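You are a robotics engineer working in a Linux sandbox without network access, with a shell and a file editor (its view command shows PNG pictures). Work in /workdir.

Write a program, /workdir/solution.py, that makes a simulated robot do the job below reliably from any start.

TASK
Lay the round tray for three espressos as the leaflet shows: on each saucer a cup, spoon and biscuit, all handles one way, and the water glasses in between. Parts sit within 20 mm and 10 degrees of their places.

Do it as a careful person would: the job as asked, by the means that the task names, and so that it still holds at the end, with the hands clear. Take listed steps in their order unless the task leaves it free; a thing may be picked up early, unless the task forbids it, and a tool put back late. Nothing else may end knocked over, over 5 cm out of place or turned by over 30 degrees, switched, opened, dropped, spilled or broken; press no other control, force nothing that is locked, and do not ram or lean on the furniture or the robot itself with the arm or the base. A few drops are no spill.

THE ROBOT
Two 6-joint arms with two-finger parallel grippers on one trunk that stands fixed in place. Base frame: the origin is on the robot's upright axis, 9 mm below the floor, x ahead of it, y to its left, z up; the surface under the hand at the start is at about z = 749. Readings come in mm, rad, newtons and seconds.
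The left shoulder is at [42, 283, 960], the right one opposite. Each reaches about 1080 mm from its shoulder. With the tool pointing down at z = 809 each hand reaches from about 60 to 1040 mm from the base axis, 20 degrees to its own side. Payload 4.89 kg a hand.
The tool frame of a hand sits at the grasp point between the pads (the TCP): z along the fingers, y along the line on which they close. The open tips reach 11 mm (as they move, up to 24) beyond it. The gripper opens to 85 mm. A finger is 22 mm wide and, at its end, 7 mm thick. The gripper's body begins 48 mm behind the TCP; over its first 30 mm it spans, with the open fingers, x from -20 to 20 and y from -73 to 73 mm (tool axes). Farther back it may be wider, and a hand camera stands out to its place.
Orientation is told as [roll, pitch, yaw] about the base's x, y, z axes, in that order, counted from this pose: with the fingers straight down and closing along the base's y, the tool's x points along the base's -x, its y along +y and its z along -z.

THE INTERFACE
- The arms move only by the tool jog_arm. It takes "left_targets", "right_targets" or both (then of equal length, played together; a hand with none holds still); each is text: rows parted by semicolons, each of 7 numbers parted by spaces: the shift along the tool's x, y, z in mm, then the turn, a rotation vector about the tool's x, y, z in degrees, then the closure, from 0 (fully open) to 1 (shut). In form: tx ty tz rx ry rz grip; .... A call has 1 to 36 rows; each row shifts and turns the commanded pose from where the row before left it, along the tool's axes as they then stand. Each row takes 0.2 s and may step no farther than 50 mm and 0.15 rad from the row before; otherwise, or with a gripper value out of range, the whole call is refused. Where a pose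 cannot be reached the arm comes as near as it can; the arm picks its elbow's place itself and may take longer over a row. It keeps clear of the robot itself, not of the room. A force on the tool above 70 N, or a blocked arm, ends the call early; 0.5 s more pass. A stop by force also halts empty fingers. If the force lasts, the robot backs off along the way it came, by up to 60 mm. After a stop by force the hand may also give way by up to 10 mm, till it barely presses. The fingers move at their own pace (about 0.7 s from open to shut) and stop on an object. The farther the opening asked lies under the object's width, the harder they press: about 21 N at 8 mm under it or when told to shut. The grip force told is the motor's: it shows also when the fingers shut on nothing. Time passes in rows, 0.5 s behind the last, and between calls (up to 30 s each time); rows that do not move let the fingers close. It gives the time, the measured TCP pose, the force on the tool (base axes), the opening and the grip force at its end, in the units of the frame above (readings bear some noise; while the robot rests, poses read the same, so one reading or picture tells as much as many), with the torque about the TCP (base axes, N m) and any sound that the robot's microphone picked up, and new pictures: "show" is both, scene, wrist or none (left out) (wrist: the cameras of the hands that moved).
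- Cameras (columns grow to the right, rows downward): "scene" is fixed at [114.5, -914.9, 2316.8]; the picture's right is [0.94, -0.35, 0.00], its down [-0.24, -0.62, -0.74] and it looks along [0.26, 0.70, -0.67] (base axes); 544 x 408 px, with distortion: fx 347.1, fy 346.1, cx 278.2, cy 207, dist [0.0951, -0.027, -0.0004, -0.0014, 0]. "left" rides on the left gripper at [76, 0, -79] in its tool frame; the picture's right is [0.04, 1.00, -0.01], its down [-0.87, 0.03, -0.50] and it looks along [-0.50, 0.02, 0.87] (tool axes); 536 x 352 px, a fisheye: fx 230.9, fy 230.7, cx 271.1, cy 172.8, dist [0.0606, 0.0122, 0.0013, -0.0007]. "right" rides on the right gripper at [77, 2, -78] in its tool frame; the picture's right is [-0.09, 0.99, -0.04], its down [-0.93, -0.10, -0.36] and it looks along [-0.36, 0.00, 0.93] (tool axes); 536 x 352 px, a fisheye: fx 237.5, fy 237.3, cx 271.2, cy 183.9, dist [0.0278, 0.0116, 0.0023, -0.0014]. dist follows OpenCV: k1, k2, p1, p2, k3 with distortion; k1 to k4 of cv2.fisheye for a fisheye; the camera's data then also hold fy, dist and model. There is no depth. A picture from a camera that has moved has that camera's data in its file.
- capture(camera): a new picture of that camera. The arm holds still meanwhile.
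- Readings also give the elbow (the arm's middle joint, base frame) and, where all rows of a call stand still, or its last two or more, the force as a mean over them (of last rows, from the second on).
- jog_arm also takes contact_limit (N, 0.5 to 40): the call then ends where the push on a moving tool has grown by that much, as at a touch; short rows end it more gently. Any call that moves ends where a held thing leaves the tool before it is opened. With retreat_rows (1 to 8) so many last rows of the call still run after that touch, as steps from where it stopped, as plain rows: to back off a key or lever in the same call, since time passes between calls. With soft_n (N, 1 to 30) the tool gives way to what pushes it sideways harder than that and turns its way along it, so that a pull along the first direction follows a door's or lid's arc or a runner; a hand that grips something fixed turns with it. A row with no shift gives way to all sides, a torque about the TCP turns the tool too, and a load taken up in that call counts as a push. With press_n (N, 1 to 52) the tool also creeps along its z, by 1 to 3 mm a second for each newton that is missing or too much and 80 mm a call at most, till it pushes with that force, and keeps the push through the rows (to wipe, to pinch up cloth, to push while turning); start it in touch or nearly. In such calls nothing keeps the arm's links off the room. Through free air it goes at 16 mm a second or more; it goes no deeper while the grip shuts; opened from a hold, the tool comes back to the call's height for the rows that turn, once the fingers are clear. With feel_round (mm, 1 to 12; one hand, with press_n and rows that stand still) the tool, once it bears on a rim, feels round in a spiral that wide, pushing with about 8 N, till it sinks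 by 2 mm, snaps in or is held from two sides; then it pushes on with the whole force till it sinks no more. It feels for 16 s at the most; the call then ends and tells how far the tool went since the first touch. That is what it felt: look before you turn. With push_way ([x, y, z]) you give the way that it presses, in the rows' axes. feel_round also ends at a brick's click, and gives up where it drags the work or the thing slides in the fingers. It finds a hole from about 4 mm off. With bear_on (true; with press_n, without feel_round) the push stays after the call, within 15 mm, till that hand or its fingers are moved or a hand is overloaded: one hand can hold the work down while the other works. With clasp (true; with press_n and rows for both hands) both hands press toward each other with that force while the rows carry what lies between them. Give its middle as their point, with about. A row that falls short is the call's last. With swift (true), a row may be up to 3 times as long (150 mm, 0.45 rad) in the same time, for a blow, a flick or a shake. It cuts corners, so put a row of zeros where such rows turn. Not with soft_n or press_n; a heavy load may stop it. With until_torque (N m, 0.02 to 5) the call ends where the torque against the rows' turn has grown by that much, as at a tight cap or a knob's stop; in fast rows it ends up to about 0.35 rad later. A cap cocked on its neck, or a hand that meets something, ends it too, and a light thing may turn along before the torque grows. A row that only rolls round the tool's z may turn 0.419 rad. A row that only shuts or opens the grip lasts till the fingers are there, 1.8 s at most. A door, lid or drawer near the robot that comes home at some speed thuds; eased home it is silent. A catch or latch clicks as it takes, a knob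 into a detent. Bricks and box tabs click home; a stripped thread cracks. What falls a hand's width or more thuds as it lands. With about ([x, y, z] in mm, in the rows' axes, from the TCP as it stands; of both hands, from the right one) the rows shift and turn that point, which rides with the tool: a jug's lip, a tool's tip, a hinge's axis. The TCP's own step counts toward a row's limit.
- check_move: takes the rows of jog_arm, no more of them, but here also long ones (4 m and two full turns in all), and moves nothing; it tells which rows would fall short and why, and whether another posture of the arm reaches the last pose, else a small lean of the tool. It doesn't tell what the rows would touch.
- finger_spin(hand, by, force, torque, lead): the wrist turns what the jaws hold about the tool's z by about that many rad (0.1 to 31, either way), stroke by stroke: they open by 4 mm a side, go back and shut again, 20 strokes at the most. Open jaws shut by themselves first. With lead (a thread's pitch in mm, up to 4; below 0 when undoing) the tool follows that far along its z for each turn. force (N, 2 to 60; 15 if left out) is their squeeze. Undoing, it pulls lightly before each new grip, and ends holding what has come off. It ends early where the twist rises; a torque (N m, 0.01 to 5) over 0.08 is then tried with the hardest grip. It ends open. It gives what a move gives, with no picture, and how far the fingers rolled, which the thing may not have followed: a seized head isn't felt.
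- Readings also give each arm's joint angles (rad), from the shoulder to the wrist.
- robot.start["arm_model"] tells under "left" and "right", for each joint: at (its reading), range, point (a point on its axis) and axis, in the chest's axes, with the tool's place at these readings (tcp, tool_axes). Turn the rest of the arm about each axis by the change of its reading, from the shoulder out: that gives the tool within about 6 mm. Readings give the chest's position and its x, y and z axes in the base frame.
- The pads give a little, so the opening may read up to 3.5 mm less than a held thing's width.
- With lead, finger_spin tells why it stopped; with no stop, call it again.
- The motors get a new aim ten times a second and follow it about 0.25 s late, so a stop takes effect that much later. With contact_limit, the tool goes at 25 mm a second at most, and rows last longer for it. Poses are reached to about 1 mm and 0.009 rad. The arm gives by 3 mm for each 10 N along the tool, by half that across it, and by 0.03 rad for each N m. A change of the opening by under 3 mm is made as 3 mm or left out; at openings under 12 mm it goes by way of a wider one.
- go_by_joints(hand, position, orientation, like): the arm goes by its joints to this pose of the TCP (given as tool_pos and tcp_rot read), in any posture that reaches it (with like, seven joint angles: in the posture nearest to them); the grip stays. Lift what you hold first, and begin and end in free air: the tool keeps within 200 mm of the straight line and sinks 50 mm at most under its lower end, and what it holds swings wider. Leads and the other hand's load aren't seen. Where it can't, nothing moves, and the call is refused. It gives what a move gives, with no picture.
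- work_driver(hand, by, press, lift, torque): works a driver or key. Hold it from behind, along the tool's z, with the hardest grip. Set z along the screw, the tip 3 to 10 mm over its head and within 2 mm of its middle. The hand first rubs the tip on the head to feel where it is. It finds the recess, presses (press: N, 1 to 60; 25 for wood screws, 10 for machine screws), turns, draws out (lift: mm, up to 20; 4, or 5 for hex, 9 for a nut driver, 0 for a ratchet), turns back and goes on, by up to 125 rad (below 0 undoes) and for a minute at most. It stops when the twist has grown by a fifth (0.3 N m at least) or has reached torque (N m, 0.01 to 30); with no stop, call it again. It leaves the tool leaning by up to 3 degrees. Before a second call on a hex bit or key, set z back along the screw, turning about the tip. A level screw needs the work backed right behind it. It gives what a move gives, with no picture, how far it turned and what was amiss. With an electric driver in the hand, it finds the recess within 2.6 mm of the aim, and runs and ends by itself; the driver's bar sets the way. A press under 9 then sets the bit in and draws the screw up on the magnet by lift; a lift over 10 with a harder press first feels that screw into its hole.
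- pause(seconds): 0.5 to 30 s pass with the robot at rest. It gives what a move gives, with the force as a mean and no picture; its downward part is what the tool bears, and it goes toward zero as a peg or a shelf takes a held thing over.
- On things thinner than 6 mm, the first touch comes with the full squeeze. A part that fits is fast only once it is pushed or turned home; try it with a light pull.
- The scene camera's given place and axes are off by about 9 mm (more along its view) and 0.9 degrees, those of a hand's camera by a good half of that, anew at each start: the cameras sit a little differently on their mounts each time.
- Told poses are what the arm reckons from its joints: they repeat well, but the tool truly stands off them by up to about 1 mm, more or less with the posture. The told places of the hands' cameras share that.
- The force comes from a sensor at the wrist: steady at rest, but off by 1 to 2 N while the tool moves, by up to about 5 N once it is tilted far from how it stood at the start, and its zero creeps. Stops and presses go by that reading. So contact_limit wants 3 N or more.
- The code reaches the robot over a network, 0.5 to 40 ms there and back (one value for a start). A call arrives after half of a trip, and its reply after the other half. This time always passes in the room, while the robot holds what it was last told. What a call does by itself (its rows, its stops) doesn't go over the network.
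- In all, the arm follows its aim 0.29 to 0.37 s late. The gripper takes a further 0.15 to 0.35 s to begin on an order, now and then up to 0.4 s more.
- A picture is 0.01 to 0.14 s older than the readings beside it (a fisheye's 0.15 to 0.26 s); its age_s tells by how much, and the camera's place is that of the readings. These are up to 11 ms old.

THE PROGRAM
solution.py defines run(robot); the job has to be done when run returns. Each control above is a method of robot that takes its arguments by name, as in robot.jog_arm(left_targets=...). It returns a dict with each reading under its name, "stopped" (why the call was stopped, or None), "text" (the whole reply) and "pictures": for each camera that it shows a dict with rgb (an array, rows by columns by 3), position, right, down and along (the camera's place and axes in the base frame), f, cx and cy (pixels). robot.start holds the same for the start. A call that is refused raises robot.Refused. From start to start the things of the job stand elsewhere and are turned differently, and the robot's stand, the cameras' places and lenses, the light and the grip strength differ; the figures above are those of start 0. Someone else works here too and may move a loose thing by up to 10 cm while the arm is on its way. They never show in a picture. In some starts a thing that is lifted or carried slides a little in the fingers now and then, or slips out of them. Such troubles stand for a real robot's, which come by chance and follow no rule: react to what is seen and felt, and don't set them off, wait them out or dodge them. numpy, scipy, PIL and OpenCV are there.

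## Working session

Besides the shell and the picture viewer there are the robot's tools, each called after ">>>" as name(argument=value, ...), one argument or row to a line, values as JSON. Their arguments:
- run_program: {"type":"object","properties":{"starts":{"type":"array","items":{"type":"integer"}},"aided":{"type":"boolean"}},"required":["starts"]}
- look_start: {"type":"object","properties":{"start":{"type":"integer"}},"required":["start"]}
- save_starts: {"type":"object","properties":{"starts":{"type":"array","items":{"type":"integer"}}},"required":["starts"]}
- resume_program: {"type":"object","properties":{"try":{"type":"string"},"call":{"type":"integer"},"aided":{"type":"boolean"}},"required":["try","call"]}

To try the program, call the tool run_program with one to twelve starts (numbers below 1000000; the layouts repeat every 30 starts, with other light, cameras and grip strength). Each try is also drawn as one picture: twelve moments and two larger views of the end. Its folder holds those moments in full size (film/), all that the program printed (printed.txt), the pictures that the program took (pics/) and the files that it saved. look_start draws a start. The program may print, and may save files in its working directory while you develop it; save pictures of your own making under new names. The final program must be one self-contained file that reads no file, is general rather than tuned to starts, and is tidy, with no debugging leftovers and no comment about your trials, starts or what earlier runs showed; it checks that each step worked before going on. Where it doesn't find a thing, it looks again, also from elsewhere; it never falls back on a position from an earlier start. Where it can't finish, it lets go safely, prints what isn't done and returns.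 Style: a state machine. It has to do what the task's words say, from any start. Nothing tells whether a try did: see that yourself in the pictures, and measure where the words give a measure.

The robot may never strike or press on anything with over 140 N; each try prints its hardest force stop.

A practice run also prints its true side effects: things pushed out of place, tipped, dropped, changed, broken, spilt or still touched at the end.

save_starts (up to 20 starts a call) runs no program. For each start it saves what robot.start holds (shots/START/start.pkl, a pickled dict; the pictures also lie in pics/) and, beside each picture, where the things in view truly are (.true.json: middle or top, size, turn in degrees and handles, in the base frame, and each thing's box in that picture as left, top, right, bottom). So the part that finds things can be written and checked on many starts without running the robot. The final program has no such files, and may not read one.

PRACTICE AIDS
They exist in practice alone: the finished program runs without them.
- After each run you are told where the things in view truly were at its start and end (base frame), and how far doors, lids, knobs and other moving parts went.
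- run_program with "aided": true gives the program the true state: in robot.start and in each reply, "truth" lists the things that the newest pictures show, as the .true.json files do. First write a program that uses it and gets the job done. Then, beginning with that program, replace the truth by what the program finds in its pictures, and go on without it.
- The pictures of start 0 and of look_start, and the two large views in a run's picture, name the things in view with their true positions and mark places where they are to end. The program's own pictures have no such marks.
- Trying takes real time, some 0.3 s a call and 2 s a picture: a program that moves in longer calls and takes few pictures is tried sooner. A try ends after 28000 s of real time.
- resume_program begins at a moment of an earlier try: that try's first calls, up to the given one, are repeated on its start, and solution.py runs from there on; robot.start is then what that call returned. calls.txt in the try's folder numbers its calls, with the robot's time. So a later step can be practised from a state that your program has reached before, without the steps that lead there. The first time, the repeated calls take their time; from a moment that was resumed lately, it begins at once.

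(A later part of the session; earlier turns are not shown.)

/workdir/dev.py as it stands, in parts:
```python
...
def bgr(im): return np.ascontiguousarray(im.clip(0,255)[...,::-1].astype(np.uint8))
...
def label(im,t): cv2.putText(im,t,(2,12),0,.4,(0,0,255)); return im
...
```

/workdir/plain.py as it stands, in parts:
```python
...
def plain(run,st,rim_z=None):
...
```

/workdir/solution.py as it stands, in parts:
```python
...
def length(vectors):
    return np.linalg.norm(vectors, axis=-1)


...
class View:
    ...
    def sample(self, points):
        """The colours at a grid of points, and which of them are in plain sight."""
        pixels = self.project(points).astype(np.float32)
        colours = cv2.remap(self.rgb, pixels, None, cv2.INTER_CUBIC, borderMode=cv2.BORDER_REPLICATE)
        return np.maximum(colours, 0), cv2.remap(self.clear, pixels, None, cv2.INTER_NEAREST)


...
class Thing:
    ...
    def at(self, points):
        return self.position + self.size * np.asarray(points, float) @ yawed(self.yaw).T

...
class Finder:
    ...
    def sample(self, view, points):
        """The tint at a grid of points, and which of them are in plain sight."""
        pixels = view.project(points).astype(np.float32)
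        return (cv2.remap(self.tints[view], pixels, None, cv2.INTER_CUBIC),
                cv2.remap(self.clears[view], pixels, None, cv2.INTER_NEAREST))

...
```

>>> run_program(
  starts=[237,238,239,240,241,242,243,244,245,246,247,248],
)

```text
start 237: the program ran to its end; ended at 887 s after 437 calls; force stops 0; side effects: none; picture: runs/039_start237/film.png
truly, at the start (base frame, mm): round bar tray middle [816.0, -45.0, 754.0], turned -94.0 degrees; small saucer middle [730.0, 328.0, 761.0], turned -57.0 degrees; demitasse cup middle [928.0, -284.0, 779.0], turned -148.0 degrees; demitasse spoon middle [685.0, -334.0, 764.0], turned 97.0 degrees; wrapped ginger biscuit middle [689.0, -458.0, 765.0], turned 92.0 degrees; small water glass middle [835.0, -285.0, 790.0], turned -140.0 degrees; small saucer middle [834.0, 221.0, 761.0], turned 106.0 degrees; demitasse cup middle [956.0, -371.0, 779.0], turned -27.0 degrees; demitasse spoon middle [724.0, -337.0, 764.0], turned 91.0 degrees; wrapped ginger biscuit middle [749.0, -456.0, 765.0], turned 92.0 degrees; small water glass middle [865.0, -353.0, 790.0], turned -128.0 degrees; small saucer middle [925.0, 339.0, 761.0], turned -89.0 degrees; demitasse cup middle [956.0, -452.0, 779.0], turned 110.0 degrees; demitasse spoon middle [767.0, -337.0, 764.0], turned 85.0 degrees; wrapped ginger biscuit middle [808.0, -454.0, 765.0], turned 92.0 degrees; small water glass middle [958.0, 238.0, 790.0], turned 162.0 degrees
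truly, at the end (base frame, mm): round bar tray middle [816.0, -45.0, 754.0], turned -94.0 degrees; small saucer middle [783.0, 45.0, 756.0], turned -73.0 degrees; demitasse cup middle [782.0, 35.0, 786.0], turned -99.0 degrees; demitasse spoon middle [797.0, -130.0, 769.0], turned 82.0 degrees; wrapped ginger biscuit middle [712.0, -113.0, 765.0], turned 80.0 degrees; small water glass middle [691.0, -26.0, 785.0], turned -117.0 degrees; small saucer middle [756.0, -120.0, 756.0], turned 60.0 degrees; demitasse cup middle [756.0, -131.0, 786.0], turned -98.0 degrees; demitasse spoon middle [818.0, 33.0, 767.0], turned 88.0 degrees; wrapped ginger biscuit middle [740.0, 52.0, 765.0], turned 84.0 degrees; small water glass middle [861.0, -163.0, 785.0], turned -96.0 degrees; small saucer middle [911.0, -60.0, 756.0], turned -102.0 degrees; demitasse cup middle [910.0, -70.0, 786.0], turned -101.0 degrees; demitasse spoon middle [952.0, -73.0, 769.0], turned 81.0 degrees; wrapped ginger biscuit middle [866.0, -53.0, 765.0], turned 82.0 degrees; small water glass middle [895.0, 54.0, 785.0], turned 155.0 degrees

start 238: the program ran to its end; ended at 888 s after 437 calls; force stops 0; side effects: none; picture: runs/039_start238/film.png
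truly, at the start (base frame, mm): round bar tray middle [780.0, 16.0, 749.0], turned -112.0 degrees; small saucer middle [744.0, 435.0, 756.0], turned 116.0 degrees; demitasse cup middle [995.0, -233.0, 773.0], turned 26.0 degrees; demitasse spoon middle [722.0, -260.0, 757.0], turned 89.0 degrees; wrapped ginger biscuit middle [719.0, -385.0, 758.0], turned 89.0 degrees; small water glass middle [881.0, -217.0, 783.0], turned 67.0 degrees; small saucer middle [831.0, 288.0, 756.0], turned -54.0 degrees; demitasse cup middle [971.0, -317.0, 773.0], turned 42.0 degrees; demitasse spoon middle [754.0, -259.0, 757.0], turned 88.0 degrees; wrapped ginger biscuit middle [779.0, -386.0, 758.0], turned 178.0 degrees; small water glass middle [874.0, -306.0, 783.0], turned -141.0 degrees; small saucer middle [944.0, 390.0, 756.0], turned -115.0 degrees; demitasse cup middle [965.0, -393.0, 773.0], turned 155.0 degrees; demitasse spoon middle [810.0, -262.0, 757.0], turned 66.0 degrees; wrapped ginger biscuit middle [838.0, -388.0, 758.0], turned 89.0 degrees; small water glass middle [937.0, 279.0, 784.0], turned 173.0 degrees
truly, at the end (base frame, mm): round bar tray middle [780.0, 16.0, 749.0], turned -112.0 degrees; small saucer middle [876.0, 8.0, 750.0], turned 87.0 degrees; demitasse cup middle [726.0, -74.0, 780.0], turned -94.0 degrees; demitasse spoon middle [777.0, 97.0, 762.0], turned 89.0 degrees; wrapped ginger biscuit middle [832.0, 12.0, 760.0], turned 87.0 degrees; small water glass middle [652.0, 27.0, 779.0], turned 89.0 degrees; small saucer middle [740.0, 104.0, 750.0], turned -30.0 degrees; demitasse cup middle [739.0, 93.0, 780.0], turned -92.0 degrees; demitasse spoon middle [913.0, 0.0, 762.0], turned 88.0 degrees; wrapped ginger biscuit middle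 [682.0, -59.0, 760.0], turned -95.0 degrees; small water glass middle [833.0, -97.0, 779.0], turned -126.0 degrees; small saucer middle [727.0, -62.0, 750.0], turned -114.0 degrees; demitasse cup middle [875.0, -4.0, 780.0], turned -93.0 degrees; demitasse spoon middle [764.0, -71.0, 762.0], turned 90.0 degrees; wrapped ginger biscuit middle [696.0, 109.0, 760.0], turned 87.0 degrees; small water glass middle [852.0, 119.0, 779.0], turned 159.0 degrees

start 239: the program ran to its end; ended at 1048 s after 533 calls; force stops 0; side effects: none; picture: runs/039_start239/film.png
truly, at the start (base frame, mm): round bar tray middle [785.0, -89.0, 746.0], turned -105.0 degrees; small saucer middle [726.0, 321.0, 752.0], turned 8.0 degrees; demitasse cup middle [966.0, -353.0, 770.0], turned 49.0 degrees; demitasse spoon middle [706.0, -341.0, 756.0], turned 86.0 degrees; wrapped ginger biscuit middle [677.0, -463.0, 756.0], turned -106.0 degrees; small water glass middle [857.0, -333.0, 780.0], turned 124.0 degrees; small saucer middle [827.0, 211.0, 752.0], turned 103.0 degrees; demitasse cup middle [957.0, -454.0, 770.0], turned -67.0 degrees; demitasse spoon middle [744.0, -375.0, 753.0], turned 65.0 degrees; wrapped ginger biscuit middle [735.0, -477.0, 756.0], turned 79.0 degrees; small water glass middle [877.0, -404.0, 780.0], turned -75.0 degrees; small saucer middle [949.0, 306.0, 752.0], turned 24.0 degrees; demitasse cup middle [928.0, -545.0, 770.0], turned -129.0 degrees; demitasse spoon middle [797.0, -383.0, 754.0], turned 84.0 degrees; wrapped ginger biscuit middle [794.0, -490.0, 756.0], turned 77.0 degrees; small water glass middle [940.0, 177.0, 779.0], turned 144.0 degrees
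truly, at the end (base frame, mm): round bar tray middle [785.0, -89.0, 746.0], turned -105.0 degrees; small saucer middle [876.0, -101.0, 747.0], turned -13.0 degrees; demitasse cup middle [726.0, -169.0, 776.0], turned -98.0 degrees; demitasse spoon middle [911.0, -112.0, 759.0], turned 85.0 degrees; wrapped ginger biscuit middle [833.0, -97.0, 756.0], turned -98.0 degrees; small water glass middle [665.0, -71.0, 775.0], turned 148.0 degrees; small saucer middle [752.0, -5.0, 747.0], turned 102.0 degrees; demitasse cup middle [750.0, -16.0, 776.0], turned -102.0 degrees; demitasse spoon middle [789.0, -14.0, 760.0], turned 81.0 degrees; wrapped ginger biscuit middle [685.0, -153.0, 756.0], turned 82.0 degrees; small water glass middle [830.0, -202.0, 775.0], turned -38.0 degrees; small saucer middle [728.0, -160.0, 747.0], turned 32.0 degrees; demitasse cup middle [875.0, -112.0, 776.0], turned -96.0 degrees; demitasse spoon middle [764.0, -170.0, 759.0], turned 86.0 degrees; small water glass middle [860.0, 5.0, 775.0], turned 128.0 degrees
carry: the left hand did not arrive: stopped in row 8 (left hand): the held thing left the tool; the commanded pose is now the measured one
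carry: the right hand did not arrive: stopped in row 6 (right hand): the held thing left the tool; the commanded pose is now the measured one

start 240: the program ran to its end; ended at 932 s after 474 calls; force stops 0; side effects: none; picture: runs/039_start240/film.png
truly, at the start (base frame, mm): round bar tray middle [791.0, 22.0, 761.0], turned -94.0 degrees; small saucer middle [636.0, 428.0, 767.0], turned 159.0 degrees; demitasse cup middle [1030.0, -149.0, 785.0], turned -144.0 degrees; demitasse spoon middle [768.0, -256.0, 772.0], turned 100.0 degrees; wrapped ginger biscuit middle [801.0, -381.0, 773.0], turned -166.0 degrees; small water glass middle [923.0, -177.0, 795.0], turned -110.0 degrees; small saucer middle [756.0, 291.0, 767.0], turned -96.0 degrees; demitasse cup middle [1025.0, -256.0, 785.0], turned -166.0 degrees; demitasse spoon middle [824.0, -241.0, 773.0], turned 103.0 degrees; wrapped ginger biscuit middle [865.0, -370.0, 773.0], turned 102.0 degrees; small water glass middle [937.0, -257.0, 795.0], turned 173.0 degrees; small saucer middle [860.0, 428.0, 767.0], turned 25.0 degrees; demitasse cup middle [1047.0, -358.0, 785.0], turned 145.0 degrees; demitasse spoon middle [872.0, -254.0, 770.0], turned 116.0 degrees; wrapped ginger biscuit middle [913.0, -361.0, 773.0], turned 100.0 degrees; small water glass middle [861.0, 298.0, 794.0], turned -8.0 degrees
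truly, at the end (base frame, mm): round bar tray middle [792.0, 22.0, 761.0], turned -94.0 degrees; small saucer middle [753.0, -58.0, 762.0], turned 98.0 degrees; demitasse cup middle [753.0, -70.0, 791.0], turned -87.0 degrees; demitasse spoon middle [917.0, 33.0, 774.0], turned 96.0 degrees; wrapped ginger biscuit middle [711.0, -63.0, 771.0], turned -85.0 degrees; small water glass middle [672.0, 11.0, 790.0], turned -95.0 degrees; small saucer middle [737.0, 94.0, 762.0], turned -96.0 degrees; demitasse cup middle [881.0, 21.0, 791.0], turned -84.0 degrees; demitasse spoon middle [771.0, 94.0, 774.0], turned 100.0 degrees; small water glass middle [860.0, -72.0, 790.0], turned -150.0 degrees; small saucer middle [880.0, 31.0, 762.0], turned 15.0 degrees; demitasse cup middle [739.0, 84.0, 791.0], turned -84.0 degrees; demitasse spoon middle [792.0, -57.0, 775.0], turned 95.0 degrees; wrapped ginger biscuit middle [839.0, 28.0, 771.0], turned 97.0 degrees; small water glass middle [841.0, 129.0, 790.0], turned -15.0 degrees

start 241: the program ran to its end; ended at 996 s after 500 calls; force stops 0; side effects: none; picture: runs/039_start241/film.png
truly, at the start (base frame, mm): round bar tray middle [801.0, 34.0, 754.0], turned -170.0 degrees; small saucer middle [665.0, 408.0, 760.0], turned 92.0 degrees; demitasse cup middle [1028.0, -219.0, 779.0], turned -8.0 degrees; demitasse spoon middle [764.0, -254.0, 763.0], turned 85.0 degrees; wrapped ginger biscuit middle [735.0, -381.0, 764.0], turned 101.0 degrees; small water glass middle [915.0, -222.0, 789.0], turned -81.0 degrees; small saucer middle [782.0, 316.0, 760.0], turned -93.0 degrees; demitasse cup middle [1016.0, -324.0, 779.0], turned -60.0 degrees; demitasse spoon middle [806.0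, -258.0, 763.0], turned 85.0 degrees; wrapped ginger biscuit middle [810.0, -367.0, 764.0], turned 85.0 degrees; small water glass middle [935.0, -304.0, 789.0], turned 7.0 degrees; small saucer middle [865.0, 445.0, 760.0], turned 120.0 degrees; demitasse cup middle [1006.0, -419.0, 779.0], turned -39.0 degrees; demitasse spoon middle [848.0, -262.0, 763.0], turned 85.0 degrees; wrapped ginger biscuit middle [870.0, -378.0, 764.0], turned -88.0 degrees; small water glass middle [907.0, 333.0, 789.0], turned -19.0 degrees
truly, at the end (base frame, mm): round bar tray middle [801.0, 34.0, 754.0], turned -170.0 degrees; small saucer middle [899.0, 29.0, 755.0], turned 61.0 degrees; demitasse cup middle [748.0, -62.0, 786.0], turned -93.0 degrees; demitasse spoon middle [940.0, 24.0, 768.0], turned 89.0 degrees; wrapped ginger biscuit middle [704.0, -51.0, 765.0], turned 88.0 degrees; small water glass middle [671.0, 39.0, 785.0], turned -58.0 degrees; small saucer middle [754.0, 120.0, 755.0], turned -84.0 degrees; demitasse cup middle [754.0, 110.0, 786.0], turned -91.0 degrees; demitasse spoon middle [795.0, 116.0, 768.0], turned 89.0 degrees; wrapped ginger biscuit middle [855.0, 30.0, 765.0], turned 88.0 degrees; small water glass middle [863.0, -80.0, 785.0], turned 42.0 degrees; small saucer middle [750.0, -51.0, 755.0], turned 127.0 degrees; demitasse cup middle [899.0, 19.0, 786.0], turned -91.0 degrees; demitasse spoon middle [792.0, -55.0, 769.0], turned 88.0 degrees; small water glass middle [868.0, 145.0, 785.0], turned -34.0 degrees

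start 242: the program ran to its end; ended at 918 s after 462 calls; force stops 0; side effects: none; picture: runs/039_start242/film.png
truly, at the start (base frame, mm): round bar tray middle [776.0, -1.0, 759.0], turned -83.0 degrees; small saucer middle [755.0, 383.0, 765.0], turned -32.0 degrees; demitasse cup middle [985.0, -203.0, 781.0], turned -68.0 degrees; demitasse spoon middle [736.0, -283.0, 768.0], turned 100.0 degrees; wrapped ginger biscuit middle [759.0, -409.0, 769.0], turned 99.0 degrees; small water glass middle [894.0, -189.0, 790.0], turned -172.0 degrees; small saucer middle [832.0, 257.0, 765.0], turned 79.0 degrees; demitasse cup middle [998.0, -283.0, 781.0], turned 47.0 degrees; demitasse spoon middle [781.0, -274.0, 768.0], turned 100.0 degrees; wrapped ginger biscuit middle [819.0, -398.0, 769.0], turned -79.0 degrees; small water glass middle [899.0, -283.0, 790.0], turned -53.0 degrees; small saucer middle [936.0, 381.0, 765.0], turned 175.0 degrees; demitasse cup middle [1035.0, -357.0, 781.0], turned -83.0 degrees; demitasse spoon middle [826.0, -266.0, 768.0], turned 100.0 degrees; wrapped ginger biscuit middle [880.0, -387.0, 769.0], turned 16.0 degrees; small water glass middle [931.0, 260.0, 791.0], turned 9.0 degrees
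truly, at the end (base frame, mm): round bar tray middle [777.0, -1.0, 759.0], turned -83.0 degrees; small saucer middle [736.0, 73.0, 760.0], turned -53.0 degrees; demitasse cup middle [859.0, -12.0, 787.0], turned -89.0 degrees; demitasse spoon middle [772.0, 70.0, 771.0], turned 89.0 degrees; wrapped ginger biscuit middle [690.0, -71.0, 768.0], turned 88.0 degrees; small water glass middle [665.0, 3.0, 786.0], turned -158.0 degrees; small saucer middle [859.0, -2.0, 760.0], turned 25.0 degrees; demitasse cup middle [732.0, -81.0, 787.0], turned -86.0 degrees; demitasse spoon middle [896.0, -6.0, 772.0], turned 88.0 degrees; wrapped ginger biscuit middle [695.0, 76.0, 768.0], turned -93.0 degrees; small water glass middle [830.0, -100.0, 786.0], turned -37.0 degrees; small saucer middle [731.0, -73.0, 760.0], turned -169.0 degrees; demitasse cup middle [737.0, 65.0, 787.0], turned -88.0 degrees; demitasse spoon middle [767.0, -77.0, 771.0], turned 90.0 degrees; wrapped ginger biscuit middle [818.0, 0.0, 769.0], turned 88.0 degrees; small water glass middle [836.0, 97.0, 786.0], turned -7.0 degrees

start 243: the program ran to its end; ended at 896 s after 463 calls; force stops 0; side effects: none; picture: runs/039_start243/film.png
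truly, at the start (base frame, mm): round bar tray middle [799.0, -97.0, 759.0], turned -106.0 degrees; small saucer middle [781.0, 298.0, 765.0], turned 51.0 degrees; demitasse cup middle [966.0, -395.0, 783.0], turned -35.0 degrees; demitasse spoon middle [725.0, -362.0, 769.0], turned 76.0 degrees; wrapped ginger biscuit middle [672.0, -470.0, 770.0], turned 71.0 degrees; small water glass middle [863.0, -377.0, 793.0], turned -10.0 degrees; small saucer middle [848.0, 161.0, 765.0], turned -80.0 degrees; demitasse cup middle [925.0, -469.0, 783.0], turned -2.0 degrees; demitasse spoon middle [758.0, -374.0, 769.0], turned 75.0 degrees; wrapped ginger biscuit middle [724.0, -488.0, 770.0], turned 71.0 degrees; small water glass middle [824.0, -459.0, 793.0], turned -6.0 degrees; small saucer middle [990.0, 261.0, 765.0], turned -159.0 degrees; demitasse cup middle [883.0, -547.0, 783.0], turned -114.0 degrees; demitasse spoon middle [789.0, -383.0, 769.0], turned 62.0 degrees; wrapped ginger biscuit middle [776.0, -506.0, 770.0], turned 71.0 degrees; small water glass middle [996.0, 99.0, 793.0], turned -177.0 degrees
truly, at the end (base frame, mm): round bar tray middle [799.0, -97.0, 759.0], turned -106.0 degrees; small saucer middle [889.0, -115.0, 760.0], turned 35.0 degrees; demitasse cup middle [736.0, -175.0, 789.0], turned -103.0 degrees; demitasse spoon middle [924.0, -126.0, 772.0], turned 82.0 degrees; wrapped ginger biscuit middle [728.0, 1.0, 770.0], turned 73.0 degrees; small water glass middle [882.0, -6.0, 788.0], turned 21.0 degrees; small saucer middle [770.0, -10.0, 760.0], turned -64.0 degrees; demitasse cup middle [888.0, -125.0, 789.0], turned -101.0 degrees; demitasse spoon middle [808.0, -23.0, 772.0], turned 80.0 degrees; wrapped ginger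 biscuit middle [849.0, -107.0, 769.0], turned 77.0 degrees; small water glass middle [838.0, -214.0, 788.0], turned 16.0 degrees; small saucer middle [738.0, -165.0, 760.0], turned -151.0 degrees; demitasse cup middle [769.0, -19.0, 789.0], turned -105.0 degrees; demitasse spoon middle [776.0, -177.0, 773.0], turned 81.0 degrees; wrapped ginger biscuit middle [695.0, -154.0, 770.0], turned 78.0 degrees; small water glass middle [680.0, -71.0, 788.0], turned 175.0 degrees

start 244: the program ran to its end; ended at 965 s after 478 calls; force stops 0; side effects: none; picture: runs/039_start244/film.png
truly, at the start (base frame, mm): round bar tray middle [784.0, -4.0, 758.0], turned -112.0 degrees; small saucer middle [712.0, 395.0, 764.0], turned -135.0 degrees; demitasse cup middle [982.0, -278.0, 782.0], turned 32.0 degrees; demitasse spoon middle [739.0, -312.0, 767.0], turned 104.0 degrees; wrapped ginger biscuit middle [736.0, -430.0, 767.0], turned 89.0 degrees; small water glass middle [892.0, -262.0, 792.0], turned 147.0 degrees; small saucer middle [824.0, 303.0, 764.0], turned -172.0 degrees; demitasse cup middle [983.0, -363.0, 782.0], turned -41.0 degrees; demitasse spoon middle [779.0, -312.0, 767.0], turned 89.0 degrees; wrapped ginger biscuit middle [790.0, -431.0, 767.0], turned 89.0 degrees; small water glass middle [877.0, -364.0, 792.0], turned -166.0 degrees; small saucer middle [918.0, 421.0, 764.0], turned -179.0 degrees; demitasse cup middle [974.0, -438.0, 782.0], turned -85.0 degrees; demitasse spoon middle [819.0, -314.0, 767.0], turned 101.0 degrees; wrapped ginger biscuit middle [844.0, -433.0, 767.0], turned 177.0 degrees; small water glass middle [931.0, 275.0, 792.0], turned -45.0 degrees
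truly, at the end (base frame, mm): round bar tray middle [784.0, -4.0, 758.0], turned -112.0 degrees; small saucer middle [736.0, -81.0, 759.0], turned 157.0 degrees; demitasse cup middle [740.0, 67.0, 788.0], turned -92.0 degrees; demitasse spoon middle [777.0, 73.0, 771.0], turned 93.0 degrees; wrapped ginger biscuit middle [692.0, -79.0, 769.0], turned -90.0 degrees; small water glass middle [841.0, -109.0, 787.0], turned 162.0 degrees; small saucer middle [877.0, -9.0, 759.0], turned -174.0 degrees; demitasse cup middle [736.0, -90.0, 788.0], turned -88.0 degrees; demitasse spoon middle [917.0, -11.0, 772.0], turned 87.0 degrees; wrapped ginger biscuit middle [834.0, -7.0, 769.0], turned 89.0 degrees; small water glass middle [662.0, 1.0, 787.0], turned -136.0 degrees; small saucer middle [740.0, 78.0, 759.0], turned 173.0 degrees; demitasse cup middle [878.0, -20.0, 788.0], turned -93.0 degrees; demitasse spoon middle [772.0, -86.0, 771.0], turned 92.0 degrees; wrapped ginger biscuit middle [696.0, 79.0, 769.0], turned 87.0 degrees; small water glass middle [847.0, 97.0, 787.0], turned -61.0 degrees
carry: the right hand did not arrive: stopped in row 11 (right hand): the held thing left the tool; the commanded pose is now the measured one
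reach: the hand met something on its way to the cup

start 245: the program ran to its end; ended at 918 s after 471 calls; force stops 0; side effects: none; picture: runs/039_start245/film.png
truly, at the start (base frame, mm): round bar tray middle [831.0, -154.0, 750.0], turned -87.0 degrees; small saucer middle [840.0, 250.0, 757.0], turned -23.0 degrees; demitasse cup middle [993.0, -451.0, 775.0], turned -53.0 degrees; demitasse spoon middle [705.0, -444.0, 759.0], turned 81.0 degrees; wrapped ginger biscuit middle [683.0, -546.0, 759.0], turned -116.0 degrees; small water glass middle [874.0, -421.0, 786.0], turned -137.0 degrees; small saucer middle [899.0, 110.0, 757.0], turned 39.0 degrees; demitasse cup middle [967.0, -524.0, 775.0], turned -71.0 degrees; demitasse spoon middle [739.0, -451.0, 759.0], turned 79.0 degrees; wrapped ginger biscuit middle [740.0, -571.0, 759.0], turned 76.0 degrees; small water glass middle [884.0, -509.0, 786.0], turned -76.0 degrees; small saucer middle [1033.0, 213.0, 757.0], turned 83.0 degrees; demitasse cup middle [945.0, -619.0, 775.0], turned -145.0 degrees; demitasse spoon middle [811.0, -463.0, 759.0], turned 75.0 degrees; wrapped ginger biscuit middle [809.0, -565.0, 759.0], turned -108.0 degrees; small water glass middle [1042.0, 69.0, 787.0], turned -138.0 degrees
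truly, at the end (base frame, mm): round bar tray middle [831.0, -154.0, 750.0], turned -87.0 degrees; small saucer middle [930.0, -180.0, 752.0], turned -30.0 degrees; demitasse cup middle [803.0, -67.0, 783.0], turned -103.0 degrees; demitasse spoon middle [841.0, -70.0, 764.0], turned 80.0 degrees; wrapped ginger biscuit middle [759.0, -46.0, 762.0], turned -104.0 degrees; small water glass middle [920.0, -60.0, 782.0], turned -108.0 degrees; small saucer middle [805.0, -57.0, 752.0], turned 61.0 degrees; demitasse cup middle [763.0, -240.0, 783.0], turned -103.0 degrees; demitasse spoon middle [969.0, -195.0, 765.0], turned 77.0 degrees; wrapped ginger biscuit middle [720.0, -217.0, 762.0], turned 77.0 degrees; small water glass middle [867.0, -280.0, 782.0], turned -61.0 degrees; small saucer middle [765.0, -227.0, 752.0], turned 83.0 degrees; demitasse cup middle [929.0, -192.0, 783.0], turned -103.0 degrees; demitasse spoon middle [805.0, -241.0, 765.0], turned 76.0 degrees; wrapped ginger biscuit middle [883.0, -168.0, 762.0], turned -103.0 degrees; small water glass middle [702.0, -121.0, 782.0], turned -146.0 degrees

start 246: the program ran to its end; ended at 986 s after 484 calls; force stops 0; side effects: none; picture: runs/039_start246/film.png
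truly, at the start (base frame, mm): round bar tray middle [791.0, -171.0, 762.0], turned -88.0 degrees; small saucer middle [763.0, 229.0, 767.0], turned -41.0 degrees; demitasse cup middle [914.0, -408.0, 786.0], turned -2.0 degrees; demitasse spoon middle [684.0, -463.0, 770.0], turned 77.0 degrees; wrapped ginger biscuit middle [688.0, -575.0, 773.0], turned 90.0 degrees; small water glass middle [830.0, -430.0, 797.0], turned 19.0 degrees; small saucer middle [844.0, 85.0, 767.0], turned -67.0 degrees; demitasse cup middle [915.0, -487.0, 786.0], turned -160.0 degrees; demitasse spoon middle [728.0, -448.0, 772.0], turned 90.0 degrees; wrapped ginger biscuit middle [742.0, -575.0, 773.0], turned 90.0 degrees; small water glass middle [815.0, -506.0, 797.0], turned -79.0 degrees; small saucer middle [955.0, 198.0, 767.0], turned 45.0 degrees; demitasse cup middle [935.0, -571.0, 786.0], turned 137.0 degrees; demitasse spoon middle [761.0, -451.0, 772.0], turned 84.0 degrees; wrapped ginger biscuit middle [796.0, -575.0, 773.0], turned 90.0 degrees; small water glass middle [952.0, 89.0, 796.0], turned 131.0 degrees
truly, at the end (base frame, mm): round bar tray middle [791.0, -171.0, 762.0], turned -88.0 degrees; small saucer middle [765.0, -80.0, 763.0], turned -63.0 degrees; demitasse cup middle [763.0, -90.0, 792.0], turned -104.0 degrees; demitasse spoon middle [803.0, -93.0, 775.0], turned 77.0 degrees; wrapped ginger biscuit middle [723.0, -69.0, 772.0], turned 75.0 degrees; small water glass middle [824.0, -289.0, 791.0], turned 26.0 degrees; small saucer middle [881.0, -193.0, 763.0], turned -111.0 degrees; demitasse cup middle [723.0, -249.0, 792.0], turned -108.0 degrees; demitasse spoon middle [918.0, -204.0, 776.0], turned 76.0 degrees; wrapped ginger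 biscuit middle [839.0, -182.0, 772.0], turned 79.0 degrees; small water glass middle [876.0, -83.0, 791.0], turned -11.0 degrees; small saucer middle [726.0, -239.0, 763.0], turned 53.0 degrees; demitasse cup middle [878.0, -202.0, 792.0], turned -104.0 degrees; demitasse spoon middle [763.0, -252.0, 776.0], turned 75.0 degrees; wrapped ginger biscuit middle [685.0, -228.0, 772.0], turned 79.0 degrees; small water glass middle [672.0, -141.0, 791.0], turned 117.0 degrees

start 247: the program ran to its end; ended at 1001 s after 465 calls; force stops 0; side effects: none; picture: runs/039_start247/film.png
truly, at the start (base frame, mm): round bar tray middle [787.0, 146.0, 756.0], turned -80.0 degrees; small saucer middle [631.0, 535.0, 761.0], turned 50.0 degrees; demitasse cup middle [1016.0, -22.0, 781.0], turned 44.0 degrees; demitasse spoon middle [776.0, -168.0, 765.0], turned 112.0 degrees; wrapped ginger biscuit middle [823.0, -287.0, 766.0], turned 23.0 degrees; small water glass middle [916.0, -79.0, 792.0], turned -82.0 degrees; small saucer middle [723.0, 401.0, 761.0], turned 82.0 degrees; demitasse cup middle [1036.0, -126.0, 781.0], turned -170.0 degrees; demitasse spoon middle [816.0, -152.0, 765.0], turned 108.0 degrees; wrapped ginger biscuit middle [877.0, -265.0, 766.0], turned 112.0 degrees; small water glass middle [930.0, -166.0, 792.0], turned 147.0 degrees; small saucer middle [846.0, 519.0, 761.0], turned 14.0 degrees; demitasse cup middle [1057.0, -221.0, 781.0], turned 157.0 degrees; demitasse spoon middle [856.0, -136.0, 765.0], turned 112.0 degrees; wrapped ginger biscuit middle [931.0, -244.0, 766.0], turned 110.0 degrees; small water glass middle [841.0, 405.0, 791.0], turned -170.0 degrees
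truly, at the end (base frame, mm): round bar tray middle [787.0, 146.0, 756.0], turned -80.0 degrees; small saucer middle [886.0, 161.0, 757.0], turned 19.0 degrees; demitasse cup middle [753.0, 43.0, 788.0], turned -81.0 degrees; demitasse spoon middle [928.0, 164.0, 770.0], turned 100.0 degrees; wrapped ginger biscuit middle [699.0, 50.0, 769.0], turned 97.0 degrees; small water glass middle [870.0, 44.0, 787.0], turned -44.0 degrees; small saucer middle [726.0, 224.0, 757.0], turned 98.0 degrees; demitasse cup middle [890.0, 152.0, 788.0], turned -79.0 degrees; demitasse spoon middle [768.0, 229.0, 771.0], turned 100.0 degrees; wrapped ginger biscuit middle [839.0, 153.0, 767.0], turned 97.0 degrees; small water glass middle [658.0, 127.0, 787.0], turned 169.0 degrees; small saucer middle [752.0, 54.0, 757.0], turned 21.0 degrees; demitasse cup middle [726.0, 214.0, 788.0], turned -81.0 degrees; demitasse spoon middle [795.0, 57.0, 770.0], turned 100.0 degrees; wrapped ginger biscuit middle [679.0, 217.0, 767.0], turned 99.0 degrees; small water glass middle [833.0, 267.0, 787.0], turned -177.0 degrees
carry: the right hand did not arrive: stopped in row 14 (right hand): the held thing left the tool; the commanded pose is now the measured one

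start 248: the program ran to its end; ended at 918 s after 454 calls; force stops 0; side effects: none; picture: runs/039_start248/film.png
truly, at the start (base frame, mm): round bar tray middle [793.0, -73.0, 755.0], turned -86.0 degrees; small saucer middle [780.0, 320.0, 761.0], turned -33.0 degrees; demitasse cup middle [954.0, -403.0, 778.0], turned 38.0 degrees; demitasse spoon middle [688.0, -396.0, 765.0], turned 79.0 degrees; wrapped ginger biscuit middle [651.0, -521.0, 765.0], turned 168.0 degrees; small water glass middle [844.0, -372.0, 787.0], turned 90.0 degrees; small saucer middle [864.0, 196.0, 761.0], turned 85.0 degrees; demitasse cup middle [963.0, -491.0, 778.0], turned -90.0 degrees; demitasse spoon middle [738.0, -400.0, 765.0], turned 69.0 degrees; wrapped ginger biscuit middle [724.0, -535.0, 765.0], turned -179.0 degrees; small water glass middle [859.0, -455.0, 787.0], turned -125.0 degrees; small saucer middle [987.0, 275.0, 761.0], turned 61.0 degrees; demitasse cup middle [919.0, -568.0, 778.0], turned -68.0 degrees; demitasse spoon middle [787.0, -417.0, 765.0], turned 77.0 degrees; wrapped ginger biscuit middle [784.0, -547.0, 765.0], turned 79.0 degrees; small water glass middle [961.0, 108.0, 788.0], turned -3.0 degrees
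truly, at the end (base frame, mm): round bar tray middle [793.0, -73.0, 755.0], turned -86.0 degrees; small saucer middle [735.0, -138.0, 756.0], turned -41.0 degrees; demitasse cup middle [765.0, 0.0, 784.0], turned -99.0 degrees; demitasse spoon middle [798.0, -1.0, 767.0], turned 83.0 degrees; wrapped ginger biscuit middle [696.0, -130.0, 765.0], turned -105.0 degrees; small water glass middle [869.0, 13.0, 783.0], turned 129.0 degrees; small saucer middle [878.0, -88.0, 756.0], turned 33.0 degrees; demitasse cup middle [732.0, -148.0, 784.0], turned -102.0 degrees; demitasse spoon middle [912.0, -98.0, 768.0], turned 80.0 degrees; wrapped ginger biscuit middle [726.0, 18.0, 765.0], turned -105.0 degrees; small water glass middle [827.0, -180.0, 783.0], turned -102.0 degrees; small saucer middle [766.0, 9.0, 756.0], turned 62.0 degrees; demitasse cup middle [875.0, -99.0, 784.0], turned -102.0 degrees; demitasse spoon middle [769.0, -150.0, 768.0], turned 80.0 degrees; wrapped ginger biscuit middle [839.0, -81.0, 765.0], turned 79.0 degrees; small water glass middle [683.0, -49.0, 783.0], turned -26.0 degrees
```

```bash
cd /workdir; cat plain.py; python plain.py 39 239:746 240:761 241:754 247:756; ls -t v | head -3
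```

```text
"""load a plain run's pictures as calibrated Views"""
from dev import *
import json,os
def plain(run,st,rim_z=None):
    d=f'/workdir/runs/{run:03d}_start{st}/pics/'; fs=sorted((f for f in os.listdir(d) if f.endswith('png') and 'scene' not in f),key=lambda f:int(f.split('_')[0]))
    def pic(f): return {**json.load(open(d+f[:-3]+'json')),'rgb':cv2.imread(d+f)[...,::-1]}
    ax=lambda p:turn(rotvec_of(np.stack([p['right'],p['down'],p['along']],1)))
    rel={s:TOOL_DOWN.T@ax(pic(f'000_{s}.png')) for s in('left','right')}; vs=[]
    for f in fs[2:]:
        p=pic(f); s=f[:-4].split('_')[1]; a=ax(p)@rel[s].T; pos=np.array(p['position'])-a@[76,1,-79]
        v=View(p,pos,a,85,np.zeros(6)); v.side,v.n,v.tool=s,int(f.split('_')[0]),(pos,a); vs.append(v)
    rim,r=dark_disc(vs[0],np.array([800.,0,765]))
    for own in(vs[1:7],vs[7:13]):
        m,rim,r=calibrate(own,rim,r,20)
        if rim_z: rim[2]=rim_z+11.5*r/175; m,rim,r=calibrate(own,rim,r,.1)
        for v in vs:
            if v.side==own[0].side: v.remount(m)
    return vs,Table(rim,r,table_heading(vs[1:13],rim-TRAY_RIM*UP))
def aim(v,t): return v.cast(v.project(v.position+(v.tool[1]@turn([0,-0.28,0]))[:,2])[None],t.height+35)[0]
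def surveys(vs):
    out=[];i=13
    while i+2<len(vs):
        if vs[i+1].n-vs[i].n<=3 and vs[i+2].n-vs[i+1].n<=3 and not(i+3<len(vs) and vs[i+3].n-vs[i+2].n<=3 and vs[i].position[2]<vs[i+1].position[2]-25): out.append(vs[i:i+3]); i+=3
        else: i+=1
    return out
def judge(run,st,z):
    vs,t=plain(run,st,z)
    for k in(-9,-6,-3):
        tri=vs[k:][:3]; t.update(tri,aim(tri[0],t),True)
    print(st,'h',round(np.degrees(t.tray.yaw),1),'size',round(t.size,3))
    for K in ORDER: print(' ',K.name,[(round(t.nearest(p).distance(p)),round(np.degrees(wrap(t.nearest(p).yaw-p.yaw,2*np.pi/K.symmetry))*(K.symmetry<9),1)) for p in t.places(K)])
    return vs,t
if __name__=='__main__':
    np.set_printoptions(legacy='1.25')
    for a in sys.argv[2:]: judge(int(sys.argv[1]),*map(int,a.split(':')))
239 h -8.6 size 0.989
  saucer [(1, 0.0), (1, 0.0), (1, 0.0)]
  spoon [(5, 5.0), (2, 1.6), (3, 6.1)]
  biscuit [(3, 1.1), (2, -0.7), (1, 0.4)]
  cup [(0, 1.6), (1, -4.4), (1, -0.4)]
  glass [(1, 0.0), (2, 0.0), (2, 0.0)]
240 h 5.6 size 0.973
  saucer [(1, 0.0), (2, 0.0), (1, 0.0)]
  spoon [(3, 2.0), (5, 6.0), (0, 1.0)]
  biscuit [(1, 1.2), (4, 3.6), (1, -0.2)]
  cup [(0, -1.6), (1, 0.4), (1, -109.6)]
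  glass [(2, 0.0), (1, 0.0), (2, 0.0)]
241 h -1.4 size 1.069
  saucer [(2, 0.0), (1, 0.0), (2, 0.0)]
  spoon [(3, 2.3), (3, 2.3), (1, 1.2)]
  biscuit [(4, -0.4), (2, -3.0), (2, -0.7)]
  cup [(1, 1.4), (2, 1.4), (1, -1.6)]
  glass [(1, 0.0), (2, 0.0), (1, 0.0)]
247 h 9.0 size 1.078
  saucer [(2, 0.0), (2, 0.0), (1, 0.0)]
  spoon [(173, 3.3), (1, 1.7), (1, 3.3)]
  biscuit [(0, -1.5), (1, -0.1), (7, -2.2)]
  cup [(2, 2.0), (1, -1.0), (2, -0.0)]
  glass [(1, 0.0), (2, 0.0), (1, 0.0)]
a.png
FF.pkl
C.pkl
```

```bash
cd /workdir && cat > t63.py <<'E'
from plain import *
ims=[]
for st,z in ((239,746),(240,761),(241,754),(247,756)):
    vs,t=plain(39,st,z)
    a=np.linspace(200,-200,330); g=t.tray.at(np.stack(np.meshgrid(a,a,[25.],indexing='ij'),-1)[:,:,0])
    inside=length((g-t.tray.position)[...,:2])<170*t.size
    v=max(vs[-9:],key=lambda v:(v.sample(g)[1]*inside).sum())
    ims.append(label(bgr(v.sample(g)[0]),str(st)))
cv2.imwrite('v/a.png',np.hstack(ims))
E
python t63.py; cmp solution.py solution_039.py && echo same
```

```text
same
```

View /workdir/v/a.png

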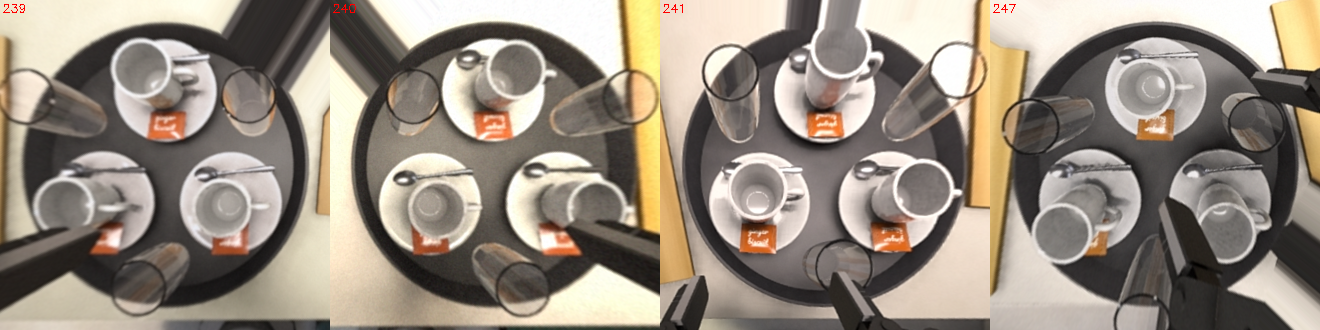

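```bash
cd /workdir; cmp solution.py runs/039_start248/solution.py && echo "identical to the tried file"; grep -nE 'open\(|pickle|truth|imwrite|imread|sleep|TODO|debug' solution.py; grep -n 'print(' solution.py; cat runs/039_*/printed.txt | grep -c 'Not done'
```

```text
identical to the tried file
1236:                print(f"{state.__name__}: {trouble}")
1499:            print("Not done: the tray could not be measured, so nothing is laid.")
1504:                print(f"Not done: the {kind.name} is missing or out of place at {missing} of its {COVERS} places.")
0
```

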